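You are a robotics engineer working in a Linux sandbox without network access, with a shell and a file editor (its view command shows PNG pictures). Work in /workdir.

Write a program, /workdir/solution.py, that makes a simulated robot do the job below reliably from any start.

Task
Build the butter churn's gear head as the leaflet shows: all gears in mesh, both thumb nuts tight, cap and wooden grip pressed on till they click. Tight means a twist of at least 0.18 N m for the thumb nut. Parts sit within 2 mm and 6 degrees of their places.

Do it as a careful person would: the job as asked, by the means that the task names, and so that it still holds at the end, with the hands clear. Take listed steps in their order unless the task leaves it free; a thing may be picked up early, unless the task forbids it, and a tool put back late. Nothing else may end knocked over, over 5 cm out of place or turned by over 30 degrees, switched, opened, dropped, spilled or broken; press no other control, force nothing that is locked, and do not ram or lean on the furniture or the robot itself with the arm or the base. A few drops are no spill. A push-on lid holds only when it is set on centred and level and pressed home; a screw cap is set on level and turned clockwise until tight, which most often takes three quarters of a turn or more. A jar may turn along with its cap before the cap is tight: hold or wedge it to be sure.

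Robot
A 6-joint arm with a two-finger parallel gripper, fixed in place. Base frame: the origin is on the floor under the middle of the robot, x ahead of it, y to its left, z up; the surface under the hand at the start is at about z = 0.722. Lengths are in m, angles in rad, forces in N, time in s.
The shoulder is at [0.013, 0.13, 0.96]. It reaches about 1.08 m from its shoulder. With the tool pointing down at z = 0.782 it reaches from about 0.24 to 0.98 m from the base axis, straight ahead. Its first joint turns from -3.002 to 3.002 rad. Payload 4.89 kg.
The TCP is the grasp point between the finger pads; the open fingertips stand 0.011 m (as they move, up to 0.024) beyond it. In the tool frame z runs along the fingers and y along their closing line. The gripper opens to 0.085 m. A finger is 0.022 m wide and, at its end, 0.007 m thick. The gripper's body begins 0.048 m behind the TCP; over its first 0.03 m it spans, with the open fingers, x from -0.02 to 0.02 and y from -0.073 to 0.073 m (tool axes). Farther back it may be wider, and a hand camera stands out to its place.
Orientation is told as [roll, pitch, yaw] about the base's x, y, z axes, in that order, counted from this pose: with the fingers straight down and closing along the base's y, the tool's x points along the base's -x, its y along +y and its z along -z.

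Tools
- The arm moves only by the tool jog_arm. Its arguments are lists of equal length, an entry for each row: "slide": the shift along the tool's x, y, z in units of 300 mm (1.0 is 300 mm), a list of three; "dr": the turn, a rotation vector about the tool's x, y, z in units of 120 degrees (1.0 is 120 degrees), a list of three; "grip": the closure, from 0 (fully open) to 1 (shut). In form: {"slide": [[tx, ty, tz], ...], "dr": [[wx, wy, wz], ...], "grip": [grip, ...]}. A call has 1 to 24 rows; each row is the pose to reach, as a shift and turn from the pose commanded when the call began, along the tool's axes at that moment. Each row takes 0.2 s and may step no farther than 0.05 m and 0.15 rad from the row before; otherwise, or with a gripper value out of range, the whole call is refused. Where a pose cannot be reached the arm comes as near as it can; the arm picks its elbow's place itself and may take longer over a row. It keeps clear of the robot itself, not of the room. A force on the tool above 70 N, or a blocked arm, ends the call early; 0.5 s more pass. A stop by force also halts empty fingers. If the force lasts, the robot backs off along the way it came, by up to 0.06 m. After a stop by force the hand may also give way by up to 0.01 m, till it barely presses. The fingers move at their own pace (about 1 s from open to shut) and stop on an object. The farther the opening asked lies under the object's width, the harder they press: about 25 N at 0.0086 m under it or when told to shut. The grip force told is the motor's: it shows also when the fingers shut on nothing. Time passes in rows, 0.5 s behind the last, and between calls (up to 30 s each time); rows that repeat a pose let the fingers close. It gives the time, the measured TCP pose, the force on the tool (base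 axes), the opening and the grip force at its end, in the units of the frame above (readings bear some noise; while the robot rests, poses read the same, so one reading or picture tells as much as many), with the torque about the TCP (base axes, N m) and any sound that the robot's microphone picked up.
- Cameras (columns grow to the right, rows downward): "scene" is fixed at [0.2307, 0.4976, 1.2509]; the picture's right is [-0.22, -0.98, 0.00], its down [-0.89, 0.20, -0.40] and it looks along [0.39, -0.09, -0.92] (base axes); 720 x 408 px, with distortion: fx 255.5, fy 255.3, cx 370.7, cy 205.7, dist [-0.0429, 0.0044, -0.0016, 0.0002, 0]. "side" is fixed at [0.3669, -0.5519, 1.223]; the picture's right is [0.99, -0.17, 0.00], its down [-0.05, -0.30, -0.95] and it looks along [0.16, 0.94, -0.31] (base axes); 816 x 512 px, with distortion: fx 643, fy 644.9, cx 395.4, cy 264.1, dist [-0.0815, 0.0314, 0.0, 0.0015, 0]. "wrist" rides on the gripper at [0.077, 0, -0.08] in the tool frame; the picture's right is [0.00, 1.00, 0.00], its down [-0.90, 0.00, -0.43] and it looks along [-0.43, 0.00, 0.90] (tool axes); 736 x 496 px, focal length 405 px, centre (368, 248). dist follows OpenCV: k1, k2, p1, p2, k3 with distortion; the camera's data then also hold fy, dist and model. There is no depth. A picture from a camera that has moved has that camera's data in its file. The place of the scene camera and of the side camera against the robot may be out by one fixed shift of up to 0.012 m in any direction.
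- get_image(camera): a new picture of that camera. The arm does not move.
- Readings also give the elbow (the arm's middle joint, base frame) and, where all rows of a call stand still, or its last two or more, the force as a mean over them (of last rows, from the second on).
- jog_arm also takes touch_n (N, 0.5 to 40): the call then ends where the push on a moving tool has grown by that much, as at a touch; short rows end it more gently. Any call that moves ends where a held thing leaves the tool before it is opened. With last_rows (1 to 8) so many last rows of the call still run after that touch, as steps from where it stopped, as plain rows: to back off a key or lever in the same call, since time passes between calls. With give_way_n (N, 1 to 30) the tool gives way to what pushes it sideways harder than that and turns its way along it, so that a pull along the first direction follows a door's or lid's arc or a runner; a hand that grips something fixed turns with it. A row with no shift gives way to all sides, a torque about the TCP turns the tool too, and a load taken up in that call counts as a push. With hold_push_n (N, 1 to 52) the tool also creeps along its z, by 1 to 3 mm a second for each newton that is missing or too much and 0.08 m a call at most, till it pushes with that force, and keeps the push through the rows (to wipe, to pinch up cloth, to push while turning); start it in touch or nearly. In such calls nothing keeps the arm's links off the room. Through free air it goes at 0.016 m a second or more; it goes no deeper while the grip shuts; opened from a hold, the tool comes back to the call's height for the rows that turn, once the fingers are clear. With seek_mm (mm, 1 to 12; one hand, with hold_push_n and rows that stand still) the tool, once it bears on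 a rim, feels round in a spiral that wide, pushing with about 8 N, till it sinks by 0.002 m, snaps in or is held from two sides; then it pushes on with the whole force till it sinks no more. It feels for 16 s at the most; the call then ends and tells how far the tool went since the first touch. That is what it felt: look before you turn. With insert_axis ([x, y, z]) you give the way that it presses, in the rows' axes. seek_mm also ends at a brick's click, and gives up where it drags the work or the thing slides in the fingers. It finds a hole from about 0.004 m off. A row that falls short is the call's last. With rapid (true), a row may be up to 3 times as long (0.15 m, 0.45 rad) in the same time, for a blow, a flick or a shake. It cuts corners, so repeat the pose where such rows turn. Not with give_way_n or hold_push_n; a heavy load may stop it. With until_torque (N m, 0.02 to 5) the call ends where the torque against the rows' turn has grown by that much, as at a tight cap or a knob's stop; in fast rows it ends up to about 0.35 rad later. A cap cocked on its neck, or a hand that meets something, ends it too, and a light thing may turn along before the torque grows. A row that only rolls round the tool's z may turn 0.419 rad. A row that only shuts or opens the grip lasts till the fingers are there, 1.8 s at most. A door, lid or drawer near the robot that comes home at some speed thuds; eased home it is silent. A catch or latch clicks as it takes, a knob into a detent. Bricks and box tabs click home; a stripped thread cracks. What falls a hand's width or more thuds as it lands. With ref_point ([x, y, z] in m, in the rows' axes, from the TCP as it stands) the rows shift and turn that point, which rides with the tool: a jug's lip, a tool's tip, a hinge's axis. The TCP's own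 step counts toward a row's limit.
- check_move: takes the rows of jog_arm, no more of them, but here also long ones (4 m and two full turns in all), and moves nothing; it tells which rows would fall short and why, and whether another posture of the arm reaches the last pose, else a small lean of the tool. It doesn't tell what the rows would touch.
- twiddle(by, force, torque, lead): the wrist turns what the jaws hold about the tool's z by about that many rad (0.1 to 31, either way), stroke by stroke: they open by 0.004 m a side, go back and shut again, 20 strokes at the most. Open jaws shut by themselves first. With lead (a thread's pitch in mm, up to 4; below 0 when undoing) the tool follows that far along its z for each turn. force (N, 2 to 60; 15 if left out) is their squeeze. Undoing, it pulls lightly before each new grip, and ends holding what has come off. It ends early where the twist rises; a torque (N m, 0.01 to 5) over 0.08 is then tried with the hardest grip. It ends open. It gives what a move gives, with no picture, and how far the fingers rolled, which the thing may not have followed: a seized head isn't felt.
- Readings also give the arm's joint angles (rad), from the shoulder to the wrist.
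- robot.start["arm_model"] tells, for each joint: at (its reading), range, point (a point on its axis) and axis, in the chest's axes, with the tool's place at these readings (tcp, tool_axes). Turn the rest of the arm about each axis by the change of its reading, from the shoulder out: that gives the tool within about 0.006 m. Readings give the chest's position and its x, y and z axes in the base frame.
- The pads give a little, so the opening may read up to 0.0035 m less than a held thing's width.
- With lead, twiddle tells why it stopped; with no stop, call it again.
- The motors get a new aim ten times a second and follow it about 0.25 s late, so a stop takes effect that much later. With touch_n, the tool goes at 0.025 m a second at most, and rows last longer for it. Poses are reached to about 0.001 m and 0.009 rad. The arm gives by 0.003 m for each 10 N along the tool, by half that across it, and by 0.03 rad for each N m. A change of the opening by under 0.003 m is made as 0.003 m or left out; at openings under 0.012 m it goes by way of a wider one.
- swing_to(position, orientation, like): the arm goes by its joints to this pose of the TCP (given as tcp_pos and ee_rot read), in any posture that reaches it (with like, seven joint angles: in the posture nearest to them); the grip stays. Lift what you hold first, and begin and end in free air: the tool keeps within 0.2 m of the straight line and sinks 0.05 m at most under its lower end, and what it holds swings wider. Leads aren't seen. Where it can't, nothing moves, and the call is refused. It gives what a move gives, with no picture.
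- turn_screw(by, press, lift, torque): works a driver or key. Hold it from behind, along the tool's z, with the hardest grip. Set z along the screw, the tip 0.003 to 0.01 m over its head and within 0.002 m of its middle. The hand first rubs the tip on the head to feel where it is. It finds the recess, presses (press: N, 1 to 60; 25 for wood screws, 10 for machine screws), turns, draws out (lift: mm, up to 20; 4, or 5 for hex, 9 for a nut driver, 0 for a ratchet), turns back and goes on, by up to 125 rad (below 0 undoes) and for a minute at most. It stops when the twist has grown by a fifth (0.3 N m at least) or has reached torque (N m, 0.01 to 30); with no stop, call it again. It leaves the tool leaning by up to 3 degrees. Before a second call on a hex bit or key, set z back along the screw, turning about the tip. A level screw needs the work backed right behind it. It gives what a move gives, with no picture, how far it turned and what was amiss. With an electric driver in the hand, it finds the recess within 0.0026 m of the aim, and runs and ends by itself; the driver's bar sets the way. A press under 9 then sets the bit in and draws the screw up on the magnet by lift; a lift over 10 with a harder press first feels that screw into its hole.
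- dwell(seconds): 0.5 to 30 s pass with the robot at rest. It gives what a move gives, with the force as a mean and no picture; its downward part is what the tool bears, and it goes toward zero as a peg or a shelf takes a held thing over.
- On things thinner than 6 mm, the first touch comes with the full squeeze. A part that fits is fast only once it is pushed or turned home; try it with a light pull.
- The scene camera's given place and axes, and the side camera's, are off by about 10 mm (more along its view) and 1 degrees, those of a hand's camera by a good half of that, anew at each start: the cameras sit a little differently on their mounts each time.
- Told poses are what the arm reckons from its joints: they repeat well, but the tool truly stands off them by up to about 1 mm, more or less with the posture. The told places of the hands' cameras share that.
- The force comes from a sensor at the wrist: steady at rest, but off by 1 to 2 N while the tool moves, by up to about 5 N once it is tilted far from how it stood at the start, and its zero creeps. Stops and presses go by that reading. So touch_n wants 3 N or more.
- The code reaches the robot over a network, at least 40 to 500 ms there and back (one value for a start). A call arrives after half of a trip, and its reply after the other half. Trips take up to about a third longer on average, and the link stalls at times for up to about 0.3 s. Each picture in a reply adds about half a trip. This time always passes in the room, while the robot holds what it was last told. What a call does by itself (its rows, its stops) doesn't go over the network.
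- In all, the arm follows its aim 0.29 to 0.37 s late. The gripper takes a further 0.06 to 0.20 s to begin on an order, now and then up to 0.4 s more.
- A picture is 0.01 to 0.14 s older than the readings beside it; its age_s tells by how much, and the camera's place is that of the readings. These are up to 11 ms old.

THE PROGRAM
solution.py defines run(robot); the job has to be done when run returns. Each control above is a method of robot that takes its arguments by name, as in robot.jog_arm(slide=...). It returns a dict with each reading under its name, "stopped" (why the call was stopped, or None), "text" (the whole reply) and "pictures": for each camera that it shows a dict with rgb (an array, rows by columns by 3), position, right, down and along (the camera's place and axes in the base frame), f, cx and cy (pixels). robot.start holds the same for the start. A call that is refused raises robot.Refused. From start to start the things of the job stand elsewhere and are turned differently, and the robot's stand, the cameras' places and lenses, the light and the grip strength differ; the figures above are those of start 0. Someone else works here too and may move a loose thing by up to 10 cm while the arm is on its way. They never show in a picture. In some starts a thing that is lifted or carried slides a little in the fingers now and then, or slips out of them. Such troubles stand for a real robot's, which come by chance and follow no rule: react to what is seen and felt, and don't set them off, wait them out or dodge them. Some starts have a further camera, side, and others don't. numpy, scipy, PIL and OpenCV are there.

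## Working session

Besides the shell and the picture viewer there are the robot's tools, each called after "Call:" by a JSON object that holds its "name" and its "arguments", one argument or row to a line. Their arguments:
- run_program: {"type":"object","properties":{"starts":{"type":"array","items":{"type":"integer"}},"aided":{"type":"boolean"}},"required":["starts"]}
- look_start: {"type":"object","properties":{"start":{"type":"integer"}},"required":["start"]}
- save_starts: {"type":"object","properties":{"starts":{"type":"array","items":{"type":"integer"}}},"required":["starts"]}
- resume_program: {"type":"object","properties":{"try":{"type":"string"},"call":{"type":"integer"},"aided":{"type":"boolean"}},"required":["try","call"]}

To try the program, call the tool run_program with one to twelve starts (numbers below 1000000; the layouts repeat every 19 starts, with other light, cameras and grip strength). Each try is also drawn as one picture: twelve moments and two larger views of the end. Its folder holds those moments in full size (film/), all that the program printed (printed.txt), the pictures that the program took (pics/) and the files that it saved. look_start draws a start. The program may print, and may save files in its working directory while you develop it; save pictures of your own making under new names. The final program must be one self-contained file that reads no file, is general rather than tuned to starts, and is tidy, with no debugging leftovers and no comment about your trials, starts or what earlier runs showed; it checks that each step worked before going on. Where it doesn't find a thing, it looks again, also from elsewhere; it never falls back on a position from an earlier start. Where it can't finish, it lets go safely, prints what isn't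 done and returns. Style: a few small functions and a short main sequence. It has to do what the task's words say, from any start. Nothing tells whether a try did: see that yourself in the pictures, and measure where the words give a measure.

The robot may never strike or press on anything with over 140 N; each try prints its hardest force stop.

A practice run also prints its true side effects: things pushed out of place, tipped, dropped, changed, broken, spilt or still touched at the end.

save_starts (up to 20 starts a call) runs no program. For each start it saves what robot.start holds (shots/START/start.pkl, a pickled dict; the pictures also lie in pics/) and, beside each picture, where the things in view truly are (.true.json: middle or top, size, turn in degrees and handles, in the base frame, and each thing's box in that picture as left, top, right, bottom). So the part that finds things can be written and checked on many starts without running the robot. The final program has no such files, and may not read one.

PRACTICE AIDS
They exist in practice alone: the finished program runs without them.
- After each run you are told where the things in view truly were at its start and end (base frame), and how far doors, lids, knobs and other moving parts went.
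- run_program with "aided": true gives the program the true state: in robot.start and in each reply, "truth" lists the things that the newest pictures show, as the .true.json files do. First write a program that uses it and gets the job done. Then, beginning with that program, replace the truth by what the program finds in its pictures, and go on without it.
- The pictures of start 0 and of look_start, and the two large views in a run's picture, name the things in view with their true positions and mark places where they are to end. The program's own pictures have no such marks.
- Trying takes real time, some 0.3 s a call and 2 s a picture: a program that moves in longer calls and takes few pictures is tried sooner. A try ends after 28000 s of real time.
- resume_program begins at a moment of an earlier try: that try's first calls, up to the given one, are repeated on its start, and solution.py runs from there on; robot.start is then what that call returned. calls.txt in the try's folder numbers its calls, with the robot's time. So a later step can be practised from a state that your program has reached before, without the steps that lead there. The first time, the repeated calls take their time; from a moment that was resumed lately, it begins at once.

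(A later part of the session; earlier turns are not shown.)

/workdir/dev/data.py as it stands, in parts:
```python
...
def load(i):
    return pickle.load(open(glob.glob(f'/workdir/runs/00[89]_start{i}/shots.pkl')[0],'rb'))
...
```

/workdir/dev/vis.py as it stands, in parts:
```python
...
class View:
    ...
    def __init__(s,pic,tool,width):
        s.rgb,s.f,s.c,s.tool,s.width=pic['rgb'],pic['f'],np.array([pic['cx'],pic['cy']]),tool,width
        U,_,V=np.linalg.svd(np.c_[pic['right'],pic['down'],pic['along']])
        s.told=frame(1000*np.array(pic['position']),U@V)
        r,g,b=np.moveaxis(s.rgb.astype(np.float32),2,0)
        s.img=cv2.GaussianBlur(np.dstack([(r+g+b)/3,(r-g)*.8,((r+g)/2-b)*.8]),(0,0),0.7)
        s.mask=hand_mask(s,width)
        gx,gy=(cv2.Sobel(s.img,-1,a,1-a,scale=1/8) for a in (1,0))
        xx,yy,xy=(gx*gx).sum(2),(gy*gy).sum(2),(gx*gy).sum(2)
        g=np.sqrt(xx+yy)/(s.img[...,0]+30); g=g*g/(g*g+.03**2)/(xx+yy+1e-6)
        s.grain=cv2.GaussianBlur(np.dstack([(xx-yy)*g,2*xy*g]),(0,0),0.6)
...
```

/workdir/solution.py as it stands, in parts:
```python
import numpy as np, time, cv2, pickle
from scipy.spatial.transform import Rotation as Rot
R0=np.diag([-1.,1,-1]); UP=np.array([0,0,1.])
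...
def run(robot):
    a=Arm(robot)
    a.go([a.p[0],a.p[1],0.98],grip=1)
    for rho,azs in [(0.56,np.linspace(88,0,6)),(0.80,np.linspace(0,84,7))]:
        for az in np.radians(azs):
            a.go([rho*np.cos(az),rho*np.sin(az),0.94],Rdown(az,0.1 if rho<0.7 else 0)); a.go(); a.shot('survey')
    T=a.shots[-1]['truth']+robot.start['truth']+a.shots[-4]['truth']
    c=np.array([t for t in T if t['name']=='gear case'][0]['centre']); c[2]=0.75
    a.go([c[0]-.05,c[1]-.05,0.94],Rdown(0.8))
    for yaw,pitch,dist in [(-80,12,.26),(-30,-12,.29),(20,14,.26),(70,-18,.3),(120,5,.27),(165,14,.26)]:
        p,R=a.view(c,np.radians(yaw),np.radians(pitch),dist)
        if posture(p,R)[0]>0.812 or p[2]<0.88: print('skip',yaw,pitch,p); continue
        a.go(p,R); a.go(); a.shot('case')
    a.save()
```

View /workdir/pics/t.png

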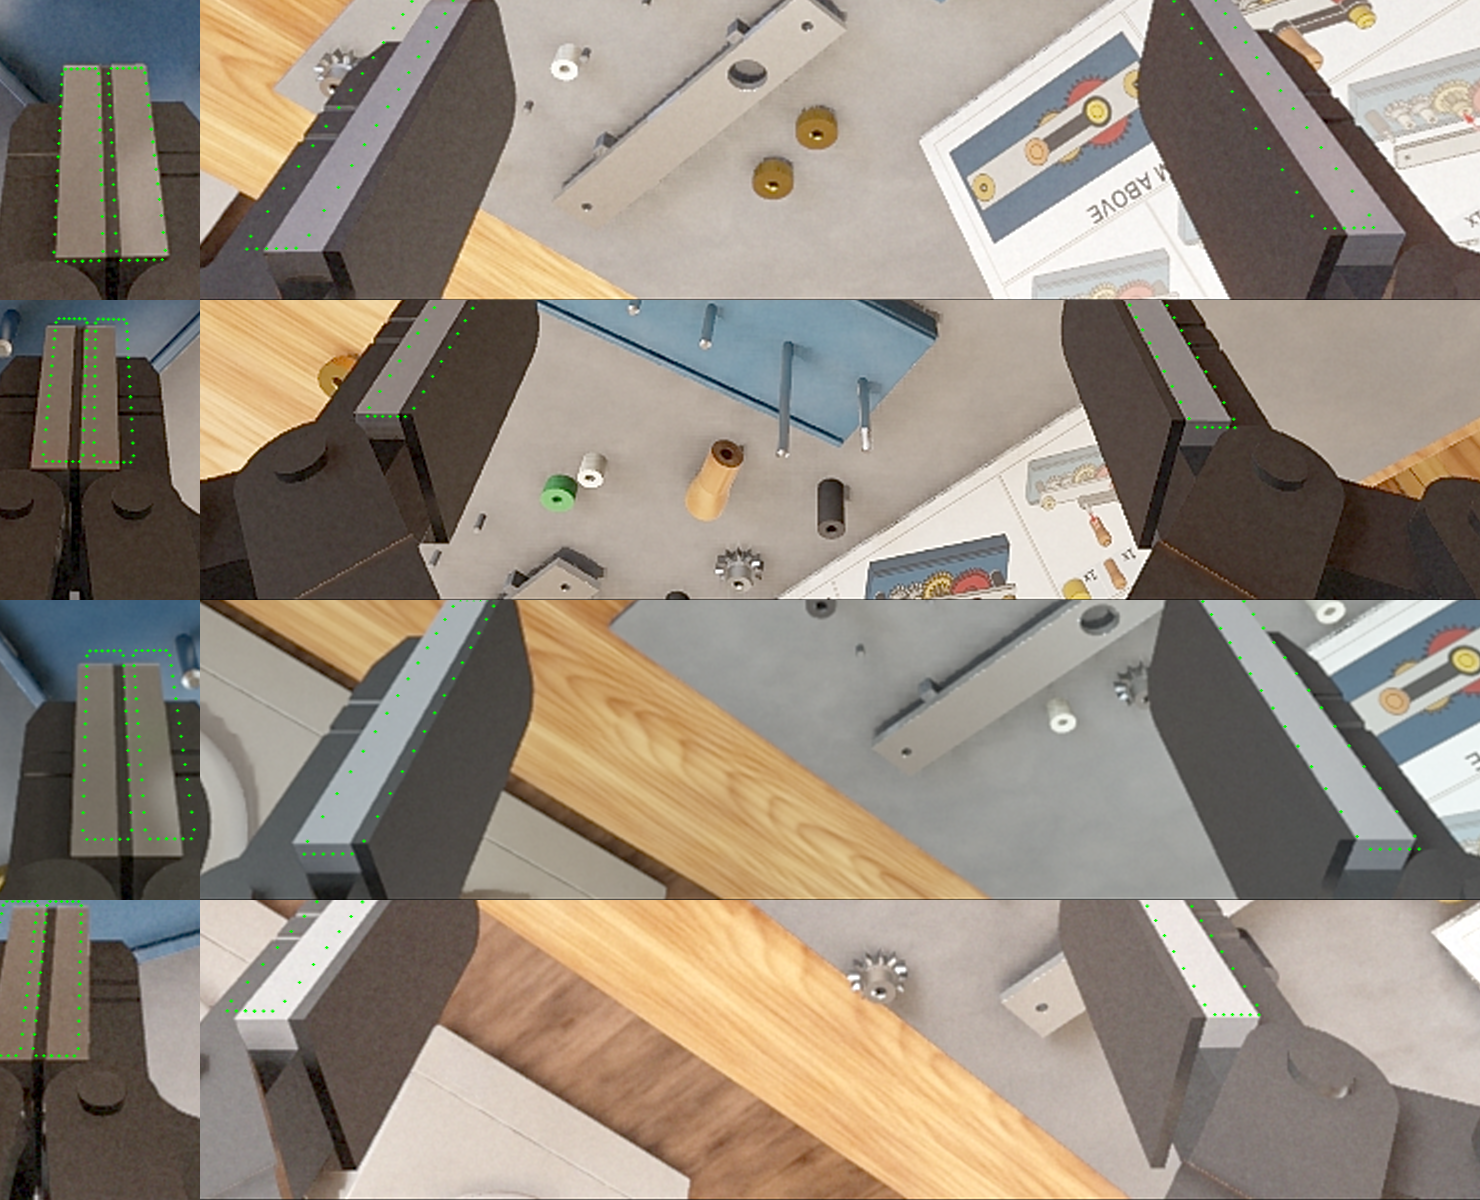

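```bash
mkdir -p /workdir/src && cd /workdir && cat > src/a_geometry.py <<'E'
"""Assembles the butter churn's gear head with the hand camera and the wrist's force sensor.

Lengths are in mm and angles in rad. A pose is a 4 x 4 matrix. A part's origin is the middle of
its underside, with z along its bore; the case's x runs along its pins, towards the pinions.
"""
from dataclasses import dataclass

import cv2
import numpy as np
from scipy.spatial.transform import Rotation

X, Y, Z = np.eye(3)
TABLE = 722.0
DOWN = np.diag([-1.0, 1.0, -1.0])


class Trouble(Exception):
    """A step went wrong in a way that a fresh look and another try may mend."""


# ---------------------------------------------------------------- poses

def unit(v):
    return v / (np.linalg.norm(v, axis=-1, keepdims=True) + 1e-12)


def turn(rotvec):
    return Rotation.from_rotvec(rotvec).as_matrix()


def frame(place=(0, 0, 0), axes=np.eye(3)):
    pose = np.eye(4)
    pose[:3, :3], pose[:3, 3] = axes, place
    return pose


def spin(angle, axis=Z):
    return frame(axes=turn(axis * angle))


def inv(pose):
    return frame(-pose[:3, :3].T @ pose[:3, 3], pose[:3, :3].T)


def apply(pose, points):
    return points @ pose[:3, :3].T + pose[:3, 3]


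def nudge(pose, step):
    """The pose after a shift and a turn (six numbers) along its own axes."""
    return pose @ frame(step[:3], turn(step[3:]))


def between(first, second):
    """The step that nudges the first pose into the second."""
    step = inv(first) @ second
    return np.r_[step[:3, 3], Rotation.from_matrix(step[:3, :3]).as_rotvec()]


def swing(start, end):
    """The rotation vector of the shortest turn from one direction to another."""
    axis = np.cross(start, end)
    return unit(axis) * np.arctan2(np.linalg.norm(axis), start @ end)


def angle_between(a, b):
    return np.arccos(np.clip(unit(a) @ unit(b), -1, 1))


def wrap(angle, period=2 * np.pi):
    return (angle + period / 2) % period - period / 2


def span(reach, step):
    return np.arange(-round(reach / step), round(reach / step) + 1) * step


def circle(count):
    return np.arange(count) * 2 * np.pi / count


def grid(*axes):
    return np.stack(np.meshgrid(*axes, indexing="ij"), -1).reshape(-1, len(axes))


E
cat > src/b_shapes.py <<'E'
# ---------------------------------------------------------------- shapes

class Shape:
    """A body of cones and boxes that stand along z, with the edges that a camera can see."""

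    def __init__(self, pitch=2.0):
        self.pitch, self.cones, self.boxes, self.flanks = pitch, [], [], []
        self.points = self.tangents = self.skin = np.zeros((0, 3))

    def spread(self, length, least=2):
        count = max(least, round(length / self.pitch))
        return (np.arange(count) + 0.5) / count

    def edge(self, points, tangents):
        self.points = np.vstack([self.points, points])
        self.tangents = np.vstack([self.tangents, np.broadcast_to(tangents, points.shape)])
        return self

    def line(self, a, b):
        way = np.subtract(b, a)
        return self.edge(a + np.outer(self.spread(np.linalg.norm(way)), way), unit(way))

    def ring(self, z, r, x=0.0):
        a = 2 * np.pi * self.spread(2 * np.pi * r, 14)
        return self.edge(np.c_[x + r * np.cos(a), r * np.sin(a), z + 0 * a],
                         np.c_[-np.sin(a), np.cos(a), 0 * a])

    def square(self, z, half):
        corners = [(half, half, z), (-half, half, z), (-half, -half, z), (half, -half, z)]
        for k in range(4):
            self.line(corners[k - 1], corners[k])
        return self

    def lathe(self, *profile, x=0.0, rings=True, flanks=True):
        """Adds a turned body, given as pairs of height and radius."""
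        for (z0, r0), (z1, r1) in zip(profile, profile[1:]):
            self.cones.append((x, z0, r0, z1, r1))
            if flanks:
                self.flanks.append(self.cones[-1])
            k, a = grid(np.linspace(0, 1, int((z1 - z0) / 5) + 2), circle(int(1.5 * r0) + 4)).T
            r = r0 + (r1 - r0) * k
            self.skin = np.vstack([self.skin, np.c_[x + r * np.cos(a), r * np.sin(a), z0 + (z1 - z0) * k]])
        for z, r in profile if rings else ():
            self.ring(z, r, x)
        return self

    def block(self, *profile, x=0.0):
        """Adds a turned body that has no clear outline."""
        return self.lathe(*profile, x=x, rings=False, flanks=False)

    def box(self, low, high, edges=True):
        low, high = np.minimum(low, high), np.maximum(low, high)
        self.boxes.append(((low + high) / 2, (high - low) / 2))
        cells = grid(*(np.linspace(a, b, int((b - a) / 8) + 2) for a, b in zip(low, high)))
        self.skin = np.vstack([self.skin, cells[((cells == low) | (cells == high)).any(1)]])
        for corner in grid(*zip(low, high)) if edges else ():
            for k in np.flatnonzero(corner == low):
                self.line(corner, np.where(np.arange(3) == k, high, corner))
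        return self

    def outline(self, eye):
        """Points and tangents of the edges and of the round flanks as seen from the eye."""
        points, tangents = [self.points], [self.tangents]
        for x, z0, r0, z1, r1 in self.flanks:
            slope, k = (r1 - r0) / (z1 - z0), self.spread(z1 - z0, 1)
            cosine = (r0 + slope * (eye[2] - z0)) / max(np.hypot(eye[0] - x, eye[1]), 1e-6)
            for side in (-1, 1) if abs(cosine) < 1 else ():
                a, r = np.arctan2(eye[1], eye[0] - x) + side * np.arccos(cosine), r0 + (r1 - r0) * k
                points.append(np.c_[x + r * np.cos(a), r * np.sin(a), z0 + (z1 - z0) * k])
                tangents.append(np.tile(unit(np.r_[slope * np.cos(a), slope * np.sin(a), 1]), (len(k), 1)))
        return np.vstack(points), np.vstack(tangents)

    def distance(self, points):
        """Roughly how far each point is from the body; below zero inside it."""
        x, y, z = np.moveaxis(points.astype(np.float32), -1, 0)
        gap = np.full(x.shape, 1e3, np.float32)
        for cx, z0, r0, z1, r1 in self.cones:
            radial = np.hypot(x - cx, y) - r0 - (r1 - r0) * np.clip((z - z0) / (z1 - z0), 0, 1)
            gap = np.minimum(gap, np.maximum(radial, np.maximum(z0 - z, z - z1)))
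        for (cx, cy, cz), (hx, hy, hz) in self.boxes:
            gap = np.minimum(gap, np.maximum(np.maximum(abs(x - cx) - hx, abs(y - cy) - hy), abs(z - cz) - hz))
        return gap

    def hides(self, points, eye, margin=-0.02):
        """Which of the points the body hides from the eye."""
        steps = np.r_[0.6, 1.5, 3:min(np.ptp(self.skin, axis=0).max() + 60 * (margin > 0), 130):2.5]
        rays = points[:, None] + unit(eye - points)[:, None] * steps[:, None]
        return (self.distance(rays) < margin).any(1)


def finger_length(opening):
    """How far the fingertips stand beyond the TCP."""
    return np.sqrt(57.15 ** 2 - (opening / 2 - 5) ** 2) - 32.1


def hand_shape(opening):
    """The gripper with its camera, in the tool's frame."""
    hand, tip, y = Shape(), finger_length(opening), opening / 2
    for s in (-1, 1):
        hand.box((-11, s * y, tip - 38), (11, s * (y + 7), tip), False)
        hand.box((-8, s * y, tip - 45), (8, s * (y + 14), tip - 6), False)
        hand.box((-14, s * y, -48), (14, s * (y + 18), tip - 34), False)
        hand.box((-14, s * y, -48), (14, s * min(y + 36, 73), tip - 44), False)
    hand.box((-20, -73, -80), (20, 73, -48), False)
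    hand.box((-58, -25, -108), (104, 25, -68), False)
    return hand.block((-240, 42), (-78, 42))


def pad_shape(opening):
    """The light side faces of the finger pads, which the camera always sees."""
    pads, tip = Shape(), finger_length(opening)
    for s in (-1, 1):
        inner, outer = s * (opening / 2 + 1.75), s * (opening / 2 + 6.85)
        corners = [(11, inner, tip - 36.9), (11, inner, tip - 2.3), (11, outer, tip - 2.3), (11, outer, tip - 36.9)]
        for k in range(4):
            pads.line(corners[k - 1], corners[k])
    return pads.box((0, 0, 0), (1, 1, 1), False)


PLATE = 22.0
STUD_A, AXLE, PIN_3, PIN_4, PIN_5, STUD_B = -104.9, -52.9, -2.5, 40.3, 70.6, 104.9
PIN_TOPS = {STUD_A: 72.0, AXLE: 99.6, PIN_3: 52.0, PIN_4: 52.0, PIN_5: 52.0, STUD_B: 72.0}
CRANK_ARM = 82.0


def case_shape():
    case = Shape().box((-125, -52, 0), (125, 52, PLATE), False)
    for x, top in PIN_TOPS.items():
        case.lathe((PLATE, 3), (top - 1, 3), x=x).block((top - 1, 3), (top, 2), x=x)
    return case


def tube(radius, height):
    return Shape().lathe((0, radius), (height, radius)).ring(height, 3.5).ring(0, 3.5)


@dataclass(eq=False)
class Kind:
    name: str
    shape: Shape
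    width: float          # across the place where it is gripped
    band: tuple           # the heights between which the pads may bear
    ways: int = 0         # in how many turns it can be gripped; 0 for any

    @property
    def height(self):
        return self.shape.skin[:, 2].max()


CASE = Kind("gear case", case_shape(), 0, ())
BUSH = Kind("wide bush", tube(11, 11), 22, (3, 11))
COLLAR = Kind("collar", tube(8, 14), 16, (3, 14))
PILLAR = Kind("pillar", tube(9, 32), 18, (17, 32))
PINION = Kind("pinion", Shape().block((0, 17), (5, 17)).block((0, 12), (8, 12)).ring(8, 11.9)
              .lathe((8, 9), (17, 9)).ring(17, 3.9), 18, (9.5, 17))
DOUBLE = Kind("double gear", Shape().block((0, 29.5), (5, 29.5)).block((0, 24.5), (8, 24.5)).ring(8, 24.5)
              .block((8, 17), (20, 17)).lathe((22, 10), (31, 10)).ring(31, 3.9), 20, (23.5, 31))
DRIVE = Kind("drive gear", Shape().block((0, 37), (5, 37)).block((0, 32), (8, 32)).ring(8, 32)
             .lathe((8, 11.3), (44, 11.3)).box((-7.3, -7.3, 44), (7.3, 7.3, 57)).square(57, 3.7), 14.6, (45.5, 57), 4)
BRIDGE = Kind("bridge", Shape(3).box((-119, -19, 0), (119, 19, 6)).ring(6, 3.5, STUD_A).ring(6, 3.5, STUD_B)
              .ring(6, 12.1, AXLE), 38, (-5, 6), 2)
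NUT = Kind("thumb nut", Shape().lathe((0, 6.7), (5, 6.7)).lathe((5, 13.5), (14, 13.5)).ring(14, 3.9), 27, (4, 14))
CRANK = Kind("crank", Shape().lathe((0, 16), (12, 16)).square(12, 7.8).box((12, -8.5, 0), (74, 8.5, 10.5))
             .lathe((0, 11.7), (11.7, 11.7), x=CRANK_ARM).lathe((11.7, 4), (35, 4), x=CRANK_ARM), 17, (1.5, 10.5), 2)
CAP = Kind("axle cap", Shape().lathe((0, 11), (12.5, 11)).lathe((12.5, 11), (17, 5), rings=False), 22, (3, 12.5))
GRIP = Kind("wooden grip", Shape().lathe((0, 10.8), (24, 11.5), (35, 13.5), (44, 13.2), (52, 7), rings=False)
            .ring(0, 10.8).ring(0, 4.5).ring(52, 7), 27, (30, 45))


@dataclass(eq=False)
class Thing:
    kind: Kind
    pose: np.ndarray
    held: bool = False    # then the pose counts from the tool

    def pose_at(self, tool):
        return tool @ self.pose if self.held else self.pose

    @property
    def middle(self):
        return apply(self.pose, (self.kind.shape.skin.min(0) + self.kind.shape.skin.max(0)) / 2)


E
cat > src/c_vision.py <<'E'
# ---------------------------------------------------------------- pictures

class Camera:
    """The hand camera: its lens and its pose in the tool's frame."""

    def __init__(self, picture, tool):
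        left, _, right = np.linalg.svd(np.c_[picture["right"], picture["down"], picture["along"]])
        self.pose = self.told = inv(tool) @ frame(1000 * np.array(picture["position"]), left @ right)
        self.focal, self.centre = picture["f"], np.array([picture["cx"], picture["cy"]])

    def pixels(self, points):
        return points[..., :2] / np.maximum(points[..., 2:], 1) * self.focal + self.centre


class View:
    """A picture from the hand camera, prepared for finding edges."""

    def __init__(self, rgb, camera, tool, opening):
        self.rgb, self.camera, self.tool, self.opening = rgb, camera, tool, opening
        r, g, b = np.moveaxis(rgb.astype(np.float32), 2, 0)
        self.tones = cv2.GaussianBlur(np.dstack([(r + g + b) / 3, 0.8 * (r - g), 0.4 * (r + g) - 0.8 * b]), (0, 0), 0.7)
        gx, gy = (cv2.Sobel(self.tones, -1, k, 1 - k, scale=1 / 8) for k in (1, 0))
        xx, yy, xy = (gx * gx).sum(2), (gy * gy).sum(2), (gx * gy).sum(2)
        weight = 1 / (xx + yy + (0.03 * (self.tones[..., 0] + 30)) ** 2)
        self.grain = cv2.GaussianBlur(np.dstack([(xx - yy) * weight, 2 * xy * weight]), (0, 0), 0.6)
        self.cover_hand()

    @property
    def pose(self):
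        return self.tool @ self.camera.pose

    def cover_hand(self, margin=2):
        self.covered = np.ones(self.rgb.shape[:2], np.uint8)
        self.covered[3:-3, 3:-3] = 0
        for middle, half in hand_shape(self.opening).boxes[:9]:
            corners = self.project(apply(self.tool, middle + half * grid(*[(-1, 1)] * 3)))
            cv2.fillConvexPoly(self.covered, cv2.convexHull(corners.round().astype(np.int32)), 1)
        self.covered = cv2.dilate(self.covered, np.ones((2 * margin + 1,) * 2, np.uint8))

    def project(self, points):
        return self.camera.pixels(apply(inv(self.pose), points))

    def shows(self, pixels):
        u, v = np.moveaxis(np.clip(pixels, 0, np.array(self.covered.shape[::-1]) - 1).astype(int), -1, 0)
        return self.covered[v, u] == 0

    def sample(self, image, pixels):
        return cv2.remap(image, pixels.astype(np.float32), None, cv2.INTER_LINEAR, borderMode=cv2.BORDER_REPLICATE)

    def edges(self, thing, others=()):
        """The thing's edge points that this view shows, with their pixels and normals."""
        pose, shape = thing.pose_at(self.tool), thing.kind.shape
        to_camera = inv(self.pose) @ pose
        eye = inv(to_camera)[:3, 3]
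        points, tangents = shape.outline(eye)
        seen = apply(to_camera, points)
        pixels = self.camera.pixels(seen)
        way = self.camera.pixels(seen + 0.05 * tangents @ to_camera[:3, :3].T) - pixels
        keep = np.linalg.norm(way, axis=1) * seen[:, 2] > 0.0125 * self.camera.focal
        keep = np.flatnonzero(keep & (self.shows(pixels) | (thing.kind.name == "pads")))
        keep = keep[~shape.hides(points[keep], eye)]
        for other in others:
            to_other = inv(other.pose_at(self.tool)) @ pose
            keep = keep[~other.kind.shape.hides(apply(to_other, points[keep]), apply(to_other, eye), 0.5)]
        return points[keep], pixels[keep], unit(way[keep, ::-1] * (-1, 1))

    def nearest_edge(self, pixels, normals, reach):
        """Offset along each normal of the likeliest edge in the picture, and its strength."""
        steps = span(np.ceil(reach) + 1.5, 0.5)
        line = pixels[:, None] + normals[:, None] * steps[:, None]
        tones = sum(self.sample(self.tones, line + k * normals[:, None, ::-1] * (1, -1)) for k in (-1.2, 0, 1.2)) / 3
        slope = np.linalg.norm(tones[:, 2:] - tones[:, :-2], axis=2)
        before, here, after = slope[:, :-2], slope[:, 1:-1], slope[:, 2:]
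        strength = here / (here + 0.05 * (tones[:, 2:-2, 0] + 30)) * ((here >= before) & (here > after))
        best = np.arange(len(pixels)), np.argmax(strength * np.exp(-0.5 * (steps[2:-2] / reach) ** 2), axis=1)
        fine = (before - after)[best] / ((before - 2 * here + after)[best] - 1e-6)
        return steps[2:-2][best[1]] + 0.25 * np.clip(fine, -1, 1), strength[best]

    def pulls(self, thing, reach, others):
        """For each edge point: how it moves with the thing and with the camera, its offset and strength."""
        points, pixels, normals = self.edges(thing, others)
        if not len(points):
            return np.zeros((0, 14))
        to_camera = inv(self.pose) @ thing.pose_at(self.tool)
        seen = apply(to_camera, points)
        rate = np.c_[normals, -(normals * seen[:, :2]).sum(1) / seen[:, 2]] * self.camera.focal / seen[:, 2:]
        own = rate @ to_camera[:3, :3]
        return np.column_stack([own, np.cross(points, own), -rate, -np.cross(seen, rate),
                                *self.nearest_edge(pixels, normals, reach)])


def support(thing, views, shifts=np.zeros((1, 3)), others=()):
    """How well the pictures' edges back the thing's outline after each shift (in its parent's axes)."""
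    total, count = np.zeros(len(shifts)), 0
    for view in views:
        points, _, normals = view.edges(thing, others)
        if len(points):
            to_camera = inv(view.camera.pose if thing.held else view.pose)
            seen = apply(to_camera @ thing.pose, points) + (shifts @ to_camera[:3, :3].T)[:, None]
            grain = view.sample(view.grain, view.camera.pixels(seen.astype(np.float32)))
            total += grain[..., 0] @ (normals[:, 0] ** 2 - normals[:, 1] ** 2) + grain[..., 1] @ (2 * normals.prod(1))
            count += len(points)
    return total / max(count, 30)


def refine(things, views, doubts, reaches=(4, 3, 2, 1.5, 1.5), others=(), camera_doubt=None, priors=None):
    """Moves the things, and with camera_doubt the camera too, till their outlines lie on the pictures' edges."""
    camera, priors = views[0].camera, priors or [thing.pose for thing in things]
    stiffness = np.concatenate([*doubts, camera_doubt or [1e-6] * 6]) ** -2.0
    for reach in reaches:
        pulls = [np.vstack([view.pulls(thing, reach, others) for view in views]) for thing in things]
        table = np.vstack(pulls)
        rates = np.c_[block_diag(*(p[:, :6] for p in pulls)), table[:, 6:12]]
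        drift = [between(prior, thing.pose) for prior, thing in zip(priors, things)]
        drift = np.concatenate([*drift, between(camera.told, camera.pose) * bool(camera_doubt)])
        step = np.zeros(len(drift))
        for _ in range(4):
            weight = (table[:, 13] / (1 + ((table[:, 12] - rates @ step) / (0.3 * reach)) ** 2)) ** 2
            step = np.linalg.solve(rates.T @ (rates * weight[:, None]) + np.diag(stiffness),
                                   rates.T @ (weight * table[:, 12]) - stiffness * drift)
        for thing, part in zip(things, step.reshape(-1, 6)):
            thing.pose = nudge(thing.pose, part)
        if camera_doubt:
            camera.pose = nudge(camera.pose, step[-6:])


def slide(thing, views, shifts, turns=(np.eye(4),), others=()):
    """Moves the thing to the best backed of the given shifts and turns, and returns that support."""
    trials = [Thing(thing.kind, thing.pose @ change, thing.held) for change in turns]
    scores = np.array([support(trial, views, shifts, others) for trial in trials])
    best_turn, best_shift = np.unravel_index(scores.argmax(), scores.shape)
    thing.pose = frame(shifts[best_shift]) @ trials[best_turn].pose
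    return scores.max()


E
sed -i 's/^from scipy.spatial.transform import Rotation/from scipy.linalg import block_diag\nfrom scipy.spatial.transform import Rotation/' src/a_geometry.py
cat > src/d_arm.py <<'E'
# ---------------------------------------------------------------- the arm

def tool_axes(yaw, pitch=0.0):
    """Fingers down and turned by yaw; a pitch below zero swings them away from the camera."""
    return turn(Z * yaw) @ turn(Y * pitch) @ DOWN


def lean_and_yaw(pose):
    lean = swing(-Z, pose[:3, 2])
    level = turn(-lean) @ pose[:3, :3] @ DOWN
    return lean, np.arctan2(level[1, 0], level[0, 0])


def posture(pose):
    """The arm's stretch, its last joint's angle and the middles of its wrist joints for a tool pose."""
    shoulder = np.array([60, 0, 960])
    wrist = pose[:3, 3] - 241.8 * pose[:3, 2] - shoulder
    heading = np.arctan2(wrist[1], wrist[0]) - np.arcsin(133.9 / max(np.hypot(*wrist[:2]), 134))
    across = np.array([-np.sin(heading), np.cos(heading), 0])
    back = unit(np.cross(across, pose[:3, 2]))
    forearm = wrist + 99.7 * back - 133.9 * across
    joints = shoulder + np.array([wrist, wrist + 99.7 * back, forearm])
    return np.linalg.norm(forearm), np.arctan2(-back @ pose[:3, 1], back @ pose[:3, 0]), joints


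def reachable(pose):
    stretch, roll, _ = posture(pose)
    return 250 < stretch < 811 and abs(roll) < 2.95


class Arm:
    """Moves the tool to poses in the base frame and takes pictures."""

    def __init__(self, robot):
        self.robot, self.closure = robot, 0.0
        self.read(robot.start)
        self.aim = self.pose
        self.camera = Camera(robot.start["pictures"]["wrist"], self.pose)

    def read(self, reply):
        self.reply, self.opening = reply, 1000 * reply["gripper_width"]
        self.pose = frame(1000 * np.array(reply["tcp_pos"]), Rotation.from_euler("xyz", reply["ee_rot"]).as_matrix() @ DOWN)
        self.force = np.array(reply["ft_force"])

    def follow(self, path, **options):
        """Runs through the poses; returns False if the move ended early."""
        for first in range(0, len(path), 24):
            steps = np.array([between(self.aim, pose) for pose in path[first:first + 24]])
            self.read(self.robot.jog_arm(slide=(steps[:, :3] / 300).tolist(), dr=(steps[:, 3:] / np.radians(120)).tolist(),
                                         grip=[self.closure] * len(steps), **options))
            self.aim = path[first:first + 24][-1]
            if self.reply["stopped"] or "hold_push_n" in options or np.linalg.norm(between(self.aim, self.pose)[:3]) > 4:
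                self.aim = self.pose
                return False
        return True

    def path(self, start, goal, step=40.0):
        """Poses along a straight line, turning the way round that the last joint allows."""
        (lean, yaw), (end_lean, end_yaw) = lean_and_yaw(start), lean_and_yaw(goal)
        roll = posture(start)[1] - posture(goal)[1]
        change, way = roll + wrap(end_yaw - yaw - roll), goal[:3, 3] - start[:3, 3]
        count = int(max(np.linalg.norm(way) / step, (abs(change) + np.linalg.norm(end_lean - lean)) / 0.14)) + 1
        return [frame(start[:3, 3] + k * way, turn(lean + k * (end_lean - lean)) @ tool_axes(yaw + k * change))
                for k in np.arange(1, count + 1) / count]

    def move(self, *goals, step=40.0, **options):
        legs = [self.path(a, b, step) for a, b in zip((self.aim, *goals), goals)]
        return self.follow(sum(legs, []) + [goals[-1]], **options)

    def set_opening(self, opening):
        self.closure = float(np.clip(1 - opening / 85.3, 0, 1))
        self.follow([self.aim] * 2)

    def look(self):
        reply = self.robot.get_image(camera="wrist")
        return View(reply["pictures"]["wrist"]["rgb"], self.camera, self.pose, self.opening)

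    def viewpoint(self, target, yaw, pitch, distance):
        """The tool pose that has the target straight before the camera."""
        axes = tool_axes(yaw, pitch)
        return frame(target - axes @ apply(self.camera.pose, Z * distance), axes)


E
cat > dev/hooks.py <<'E'


# ======== dev hooks
import pickle as _pk, time as _time
np.set_printoptions(precision=2,suppress=True,linewidth=200)
SHOTS=[]; STATE={}
_look=Arm.look
def _look2(self):
    reply=self.robot.get_image(camera="wrist"); STATE['truth']=reply.get('truth'); STATE['calls']=STATE.get('calls',0)+1
    v=View(reply["pictures"]["wrist"]["rgb"], self.camera, self.pose, self.opening)
    SHOTS.append(dict(rgb=cv2.imencode('.png',v.rgb)[1],tool=v.tool,opening=v.opening,cam=self.camera.pose.copy(),told=self.camera.told,truth=reply.get('truth'),t=reply['time'],tag=STATE.get('tag')))
    return v
Arm.look=_look2
def save_shots(): _pk.dump(SHOTS,open('shots.pkl','wb'))
def tell(arm,label):
    r=arm.reply; print('%6.1f'%r['time'],label,'p',arm.pose[:3,3],'F',arm.force,'M',np.array(r['moment']),'w %.1f'%arm.opening,'g',r['grasp_force'],'|',r['stopped'] or '',{k:v for k,v in r.items() if k not in ('stopped','text','time','tcp_pos','ee_rot','ft_force','moment','gripper_width','grasp_force','joint angles','elbow',"joints allow a turn about the tool's z of",'pictures','truth','chest position','chest axes')} or '')
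KINDS={k.name:k for k in (CASE,BUSH,COLLAR,PILLAR,PINION,DOUBLE,DRIVE,BRIDGE,NUT,CRANK,CAP,GRIP)}
def true_things(start):
    import glob,json
    th={}
    for f in glob.glob(f'/workdir/shots/{start%19}/pics/*.true.json'):
        for t in json.load(open(f))['things']: th[(t['name'],tuple(t['centre']))]=t
    return [from_truth(th[k]) for k in sorted(th)]
def from_truth(t):
    k=KINDS[t['name']]; R=turn(Z*np.radians(t['yaw']))
    if t['tilt']>3: R=(R@turn(-Y*np.radians(t['tilt'])) if t['tilt']>60 else turn(unit(np.array([1.,-1,0]))*np.radians(t['tilt']))@R)
    mid=(k.shape.skin.min(0)+k.shape.skin.max(0))/2
    return Thing(k,frame(1000*np.array(t['centre'])-R@mid,R))
E
cat > dev/m1.py <<'E'

def calibrate(arm,case):
    arm.set_opening(60); views=[]
    c=apply(case.pose,Z*45)
    for yaw,pitch,dist,off in [(-80,12,.24,30),(-25,-15,.30,-30),(30,14,.22,0),(85,-18,.30,40),(140,5,.25,-40),(180,14,.33,0)]:
        p=arm.viewpoint(c,np.radians(yaw),np.radians(pitch),1000*dist); p=p@frame(Y*off)
        if not reachable(p): print('skip',yaw); continue
        arm.move(p); views.append(arm.look())
    pads=Thing(Kind('pads',pad_shape(arm.opening),0,()),np.eye(4),True)
    cam=arm.camera; sight=unit(np.array([11,0,5])-cam.pose[:3,3])
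    q=slide(pads,views[::2],grid(span(13,.5),span(13,.5),span(14,3.5))@np.array([Y,np.cross(Y,sight),sight]))
    refine([pads],views,[[3]*3+[1e-4]*3]); cam.pose=inv(pads.pose)@cam.pose; pads.pose=np.eye(4)
    for v in views: v.cover_hand()
    q2=slide(case,views,grid(span(5,1),span(5,1),span(4,2)),[spin(a)@spin(b,Y) for a in span(.01,.01) for b in span(.02,.02)])
    refine([case,pads],views,[[5,5,5,.02,.02,.03],[.4]*3+[.002]*3],(4,3,3,2,2,1.5,1.5),camera_doubt=[6,6,6,.01,.01,.01])
    print('cal',q,q2,support(case,views),support(pads,views),between(cam.told,cam.pose)*[1,1,1,57,57,57],'pads',between(np.eye(4),pads.pose)*[1,1,1,57,57,57],'case',case.pose[:3,3],case.pose[:3,2])
    return views

def clearance(tool,opening,things):
    hand=hand_shape(opening); P=np.vstack([apply(inv(tool)@t.pose,t.kind.shape.skin) for t in things])
    return hand.distance(P).min()
def up(T,z): return frame(Z*(max(z-T[2,3],0)))@T
def travel(arm,goal,z=900): arm.move(up(arm.aim,z),up(goal,z),goal)
def coax(kind,yaw,x=0): return frame([x,0,kind.band[0]+finger_length(kind.width)],tool_axes(yaw))

def pick(arm,part,things,x=0,yaws=None):
    k=part.kind; rest=[t for t in things if t is not part]
    yaws=circle(k.ways or 24) if yaws is None else yaws
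    def best(): return max(yaws,key=lambda a:min(clearance(part.pose@coax(k,a,x),k.width+12,rest),8)-100*(not reachable(part.pose@coax(k,a,x)))-abs(posture(part.pose@coax(k,a,x))[1]))
    a=best(); G=coax(k,a,x)
    travel(arm,part.pose@G@frame(-Z*(60+k.height-k.band[0]+(60 if k is BRIDGE else 0)))); arm.set_opening(max(k.width+12,45)); v=arm.look(); p0=part.pose.copy()
    q=slide(part,[v],grid(span(6,.5),span(6,.5),[0])); refine([part],[v],[[2,2,.5,.01,.01,.03 if k.ways else 1e-4]])
    print(k.name,'found %.2f %.2f'%(q,support(part,[v])[0]),between(p0,part.pose),'clear %.1f'%clearance(part.pose@G,k.width+12,rest))
    arm.set_opening(k.width+12)
    arm.move(part.pose@G@frame(-Z*15)); arm.move(part.pose@G,step=5,touch_n=6); tell(arm,'down'); print('   err',between(part.pose@G,arm.pose)*[1,1,1,57,57,57])
    arm.set_opening(0); tell(arm,'shut')
    part.pose=inv(arm.pose)@part.pose; part.held=True; part.pose[1,3]=0

def hover(arm,part,case,things,seat,top,yaws):
    k=part.kind
    def tool(a,h=0): return case.pose@seat@frame(Z*h)@spin(a)@inv(part.pose)
    a=min(yaws,key=lambda a:abs(posture(tool(a))[1])); h=top-seat[2,3]+8
    travel(arm,tool(a,h),max(900,850+k.band[0]+24)); tell(arm,'hover'); v=arm.look()
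    p0,c0=part.pose.copy(),case.pose.copy(); placed=[t for t in things if getattr(t,'on',0)]
    refine([part],[v],[[1,1,1,.02,.02,.01]]); refine([case],[v],[[1,1,.5,.002,.002,.005]],(3,2,1.5,1.5),others=[part]+placed)
    print('   inhand',inv(p0)[:3,:3].T@between(p0,part.pose)[:3],57*p0[:3,:3]@between(p0,part.pose)[3:],support(part,[v]),'case',between(c0,case.pose)*[1,1,1,57,57,57],support(case,[v],others=[part]+placed))
    return (lambda h,b=0:tool(a+b,h)),h

def square_yaws(part):
    a=np.arctan2(*(inv(part.pose)[1::-1,0])); return [-a,np.pi-a]

def fit_on(arm,part,case,things,x,z,stop=0.):
    tool,h=hover(arm,part,case,things,frame([x,0,PLATE+z]),PIN_TOPS[x],square_yaws(part))
    arm.move(tool(h-5)); print('   err',between(tool(h-5),arm.pose)*[1,1,1,57,57,57])
    for hh in [h-12,max(h-18,stop),max(stop,10),stop-(0 if stop else 1.5)]:
        if hh>h-12: continue
        ok=arm.move(tool(hh),step=1.5,touch_n=8); tell(arm,'  h %.1f/%.1f'%(between(tool(0),arm.pose)[2]*-1,hh))
        if not ok: break
    if not ok and -between(tool(0),arm.pose)[2]>stop+2 and part.kind in (PINION,DOUBLE,DRIVE):
        h1=-between(tool(0),arm.pose)[2]
        arm.follow([tool(h1,b) for b in (.05,.1,.15,.2,.25,.2,.1,0)]); tell(arm,'  wiggle')
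        arm.move(tool(-1),step=1,touch_n=8); tell(arm,'  h %.1f'%(between(tool(0),arm.pose)[2]*-1))
    arm.set_opening(part.kind.width+10); arm.move(up(arm.aim,880)); tell(arm,'left')
    part.pose,part.held,part.on=tool(0)@part.pose,False,1

def run(robot):
    arm=Arm(robot); import os
    start=int(os.environ.get('S',0)) or min(range(19),key=lambda i:min([np.linalg.norm(t.middle-from_truth(u).middle) for t in true_things(i) for u in robot.start['truth'] if t.kind is CASE and u['name']=='gear case']))
    things=true_things(start); get=lambda k:[t for t in things if t.kind is k and not getattr(t,'on',0)][0]
    case=get(CASE)
    try:
        calibrate(arm,case)
        for k,x,z,stop in [(BUSH,AXLE,0,7),(PINION,PIN_4,0,0),(PINION,PIN_5,0,0),(DOUBLE,PIN_3,0,0),(DRIVE,AXLE,11,0),(PILLAR,STUD_A,0,0),(PILLAR,STUD_B,0,0),(COLLAR,PIN_4,17,0),(COLLAR,PIN_5,17,0)]:
            part=get(k); pick(arm,part,things); fit_on(arm,part,case,things,x,z,stop)
        arm.move(arm.viewpoint(apply(case.pose,Z*45),.8,-.2,280)); arm.look()
        _pk.dump((arm.camera.pose,arm.camera.told,[(t.kind.name,t.pose,getattr(t,'on',0)) for t in things]),open('state.pkl','wb'))
    finally: save_shots()
E
cat > build <<'E'
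#!/bin/bash
cd /workdir; cat src/[a-z]_*.py "$@" > solution.py
E
chmod +x build; ./build dev/hooks.py dev/m1.py; ./py -c "import solution"
```

```text
(no output)
```

Call:
{"name": "run_program", "arguments": {
  "starts": [8],
  "aided": true
}}

```text
start 8: the program crashed; ended at 6 s after 3 calls; force stops 0; side effects: none; picture: runs/010_start8/film.png
truly, at the start (base frame, m): gear case middle [0.502, 0.467, 0.781], turned -122.0 degrees; wide bush middle [0.675, 0.356, 0.737], turned -36.0 degrees; pinion middle [0.831, 0.097, 0.739], turned -149.0 degrees; collar middle [0.642, 0.198, 0.738], turned 24.0 degrees; pinion middle [0.753, 0.475, 0.739], turned 63.0 degrees; collar middle [0.651, 0.381, 0.738], turned -156.0 degrees; double gear middle [0.346, 0.607, 0.746], turned -10.0 degrees; drive gear middle [0.444, 0.75, 0.76], turned 62.0 degrees; pillar middle [0.795, 0.427, 0.747], turned -118.0 degrees; pillar middle [0.674, 0.539, 0.747], turned -44.0 degrees; bridge middle [0.83, 0.279, 0.746], turned -45.0 degrees; crank middle [0.238, 0.737, 0.749], turned 36.0 degrees; thumb nut middle [0.605, 0.269, 0.738], turned -154.0 degrees; thumb nut middle [0.579, 0.231, 0.73], turned 127.0 degrees; axle cap middle [0.232, 0.576, 0.73], turned 131.0 degrees; wooden grip middle [0.655, 0.462, 0.744], turned 158.0 degrees
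truly, at the end (base frame, m): gear case middle [0.502, 0.467, 0.781], turned -122.0 degrees; wide bush middle [0.675, 0.356, 0.737], turned -36.0 degrees; pinion middle [0.831, 0.097, 0.739], turned -149.0 degrees; collar middle [0.642, 0.198, 0.738], turned 24.0 degrees; pinion middle [0.753, 0.475, 0.739], turned 63.0 degrees; collar middle [0.651, 0.381, 0.738], turned -156.0 degrees; double gear middle [0.346, 0.607, 0.746], turned -10.0 degrees; drive gear middle [0.444, 0.75, 0.76], turned 62.0 degrees; pillar middle [0.795, 0.427, 0.747], turned -118.0 degrees; pillar middle [0.674, 0.539, 0.747], turned -44.0 degrees; bridge middle [0.83, 0.279, 0.746], turned -45.0 degrees; crank middle [0.238, 0.737, 0.749], turned 36.0 degrees; thumb nut middle [0.605, 0.269, 0.738], turned -154.0 degrees; thumb nut middle [0.579, 0.231, 0.73], turned 127.0 degrees; axle cap middle [0.232, 0.576, 0.73], turned 131.0 degrees; wooden grip middle [0.655, 0.462, 0.744], turned 158.0 degrees
Traceback (most recent call last):
  File "solution.py", line 587, in run
    calibrate(arm,case)
    ~~~~~~~~~^^^^^^^^^^
  File "solution.py", line 523, in calibrate
    arm.move(p); views.append(arm.look())
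                              ~~~~~~~~^^
  File "solution.py", line 498, in _look2
    SHOTS.append(dict(rgb=cv2.imencode('.png',v.rgb)[1],tool=v.tool,opening=v.opening,cam=self.camera.pose.copy(),told=self.camera.told,truth=reply.get('truth'),t=reply['time'],tag=STATE.get('tag')))
                                                                                                                                                                   ~~~~~^^^^^^^^
KeyError: 'time'
```

```bash
cd /workdir && sed -i "s/t=reply\['time'\]/t=self.reply['time']/" dev/hooks.py && ./build dev/hooks.py dev/m1.py
```

```text
(no output)
```

Call:
{"name": "run_program", "arguments": {
  "starts": [8],
  "aided": true
}}

```text
start 8: the program ran to its end; ended at 306 s after 160 calls; force stops 0; side effects: none; picture: runs/011_start8/film.png
truly, at the start (base frame, m): gear case middle [0.502, 0.467, 0.781], turned -122.0 degrees; wide bush middle [0.675, 0.356, 0.737], turned -36.0 degrees; pinion middle [0.831, 0.097, 0.739], turned -149.0 degrees; collar middle [0.642, 0.198, 0.738], turned 24.0 degrees; pinion middle [0.753, 0.475, 0.739], turned 63.0 degrees; collar middle [0.651, 0.381, 0.738], turned -156.0 degrees; double gear middle [0.346, 0.607, 0.746], turned -10.0 degrees; drive gear middle [0.444, 0.75, 0.76], turned 62.0 degrees; pillar middle [0.795, 0.427, 0.747], turned -118.0 degrees; pillar middle [0.674, 0.539, 0.747], turned -44.0 degrees; bridge middle [0.83, 0.279, 0.746], turned -45.0 degrees; crank middle [0.238, 0.737, 0.749], turned 36.0 degrees; thumb nut middle [0.605, 0.269, 0.738], turned -154.0 degrees; thumb nut middle [0.579, 0.231, 0.73], turned 127.0 degrees; axle cap middle [0.232, 0.576, 0.73], turned 131.0 degrees;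 wooden grip middle [0.655, 0.462, 0.744], turned 158.0 degrees
truly, at the end (base frame, m): gear case middle [0.502, 0.467, 0.781], turned -122.0 degrees; wide bush middle [0.53, 0.512, 0.758], turned 43.0 degrees; pinion middle [0.465, 0.406, 0.76], turned -91.0 degrees; collar middle [0.481, 0.432, 0.776], turned 73.0 degrees; pinion middle [0.481, 0.432, 0.76], turned 101.0 degrees; collar middle [0.465, 0.406, 0.776], turned -122.0 degrees; double gear middle [0.503, 0.469, 0.767], turned -3.0 degrees; drive gear middle [0.53, 0.512, 0.792], turned 58.0 degrees; pillar middle [0.446, 0.377, 0.768], turned -78.0 degrees; pillar middle [0.557, 0.556, 0.768], turned -15.0 degrees; bridge middle [0.83, 0.279, 0.746], turned -45.0 degrees; crank middle [0.238, 0.737, 0.749], turned 36.0 degrees; thumb nut middle [0.605, 0.269, 0.738], turned -154.0 degrees; thumb nut middle [0.579, 0.231, 0.73], turned 127.0 degrees; axle cap middle [0.232, 0.576, 0.73], turned 131.0 degrees; wooden grip middle [0.657, 0.468, 0.744], turned 78.0 degrees
 -0.01  0.01  0.04] [0.74]
   err [-0.04  0.04  0.09 -0.16  0.22  0.05]
 240.1   h 45.5/46.0 p [446.1 377.2 839.5] F [-0.2 -0.5 -0.1] M [ 0.09 -0.02 -0.01] w 17.6 g 42.7 |  
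 241.9   h 39.7/40.0 p [446.3 377.5 833.7] F [-0.1 -0.7  0. ] M [ 0.11 -0.03  0.  ] w 17.6 g 42.4 |  
 247.0   h 10.2/10.0 p [446.4 376.8 804.2] F [-0.2 -0.5  0. ] M [ 0.09 -0.03  0.01] w 17.6 g 42.7 |  
 249.6   h -0.8/-1.5 p [446.1 376.8 793.2] F [-0.4 -0.7  0.7] M [ 0.09 -0.03  0.01] w 17.6 g 42.6 |  
 252.7 left p [445.8 376.6 879.8] F [-0.3 -0.5 -0.6] M [ 0.11 -0.05 -0.02] w 27.5 g 0.1 |  
collar found 0.84 0.84 [-0.3   0.02  0.02 -0.   -0.    0.  ] clear 30.5
 262.8 down p [641.7 198.  758.5] F [ 0.3 -0.9  0.2] M [ 0.11  0.04 -0.01] w 27.5 g 0.1 |  
   err [-0.01  0.08  0.49  0.05  0.02  0.23]
 264.6 shut p [641.7 198.  758.6] F [ 0.1 -0.7  0.7] M [0.11 0.02 0.  ] w 16.0 g 42.9 |  {'mean force': [0.21, -0.74, 0.25]}
 268.6 hover p [480.2 432.1 818.1] F [ 0.3 -0.8  0.1] M [0.11 0.04 0.  ] w 16.0 g 42.6 |  
   inhand [0.03 0.   0.02] [-0.06  0.23 -0.  ] [0.63] case [-0.28 -0.26  0.01  0.   -0.01 -0.01] [0.52]
   err [ 0.5  -0.19  0.64  0.04  0.08 -0.07]
 272.4   h 9.0/9.0 p [480.2 431.9 806.2] F [-0.1 -1.   0.4] M [ 0.17 -0.03 -0.02] w 16.0 g 43.1 |  
 274.2   h 3.3/3.0 p [480.4 432.  800.5] F [ 0.1 -0.8  0.4] M [0.14 0.01 0.01] w 16.0 g 42.7 |  
 275.9   h -0.5/-1.5 p [480.3 432.1 796.7] F [ 0.  -0.6  2.9] M [0.06 0.07 0.02] w 16.0 g 42.2 |  
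 279.1 left p [480.1 432.2 880. ] F [ 0.1 -0.9 -0.6] M [0.15 0.   0.  ] w 25.6 g 0.1 |  
collar found 0.83 0.82 [-0.32 -0.11  0.06  0.    0.   -0.  ] clear 22.2
 288.6 down p [651.  381.5 758.8] F [-0.1 -0.7  0.5] M [ 0.1  -0.05  0.02] w 27.5 g 0.0 |  
   err [ 0.11  0.33  0.23 -0.14  0.08 -0.18]
 290.3 shut p [651.  381.5 759. ] F [-0.1 -0.6  0.5] M [ 0.1  -0.04  0.01] w 15.2 g 43.1 |  {'mean force': [-0.02, -0.68, 0.53]}
 293.7 hover p [464.3 406.7 818.9] F [ 0.1 -0.7  0.3] M [0.13 0.01 0.01] w 15.2 g 42.7 |  
   inhand [ 0.29 -0.    0.13] [0.05 0.13 0.  ] [0.51] case [ 0.26  0.41 -0.01 -0.    0.01  0.05] [0.53]
   err [ 0.18 -0.04  0.01  0.05  0.16  0.2 ]
 297.5   h 9.1/9.0 p [464.7 406.3 806.8] F [ 0.3 -0.4  0.2] M [ 0.12  0.04 -0.01] w 15.2 g 42.3 |  
 299.3   h 3.0/3.0 p [465.  406.3 800.7] F [ 0.2 -0.7  0.6] M [0.12 0.03 0.  ] w 15.2 g 42.4 |  
 300.9   h -0.7/-1.5 p [464.6 406.4 797. ] F [-0.1 -0.8  2.1] M [ 0.11  0.02 -0.01] w 15.2 g 42.6 |  
 304.2 left p [464.8 406.3 880.2] F [ 0.3 -1.1 -0.3] M [ 0.17  0.03 -0.02] w 26.4 g 0.1 |
```

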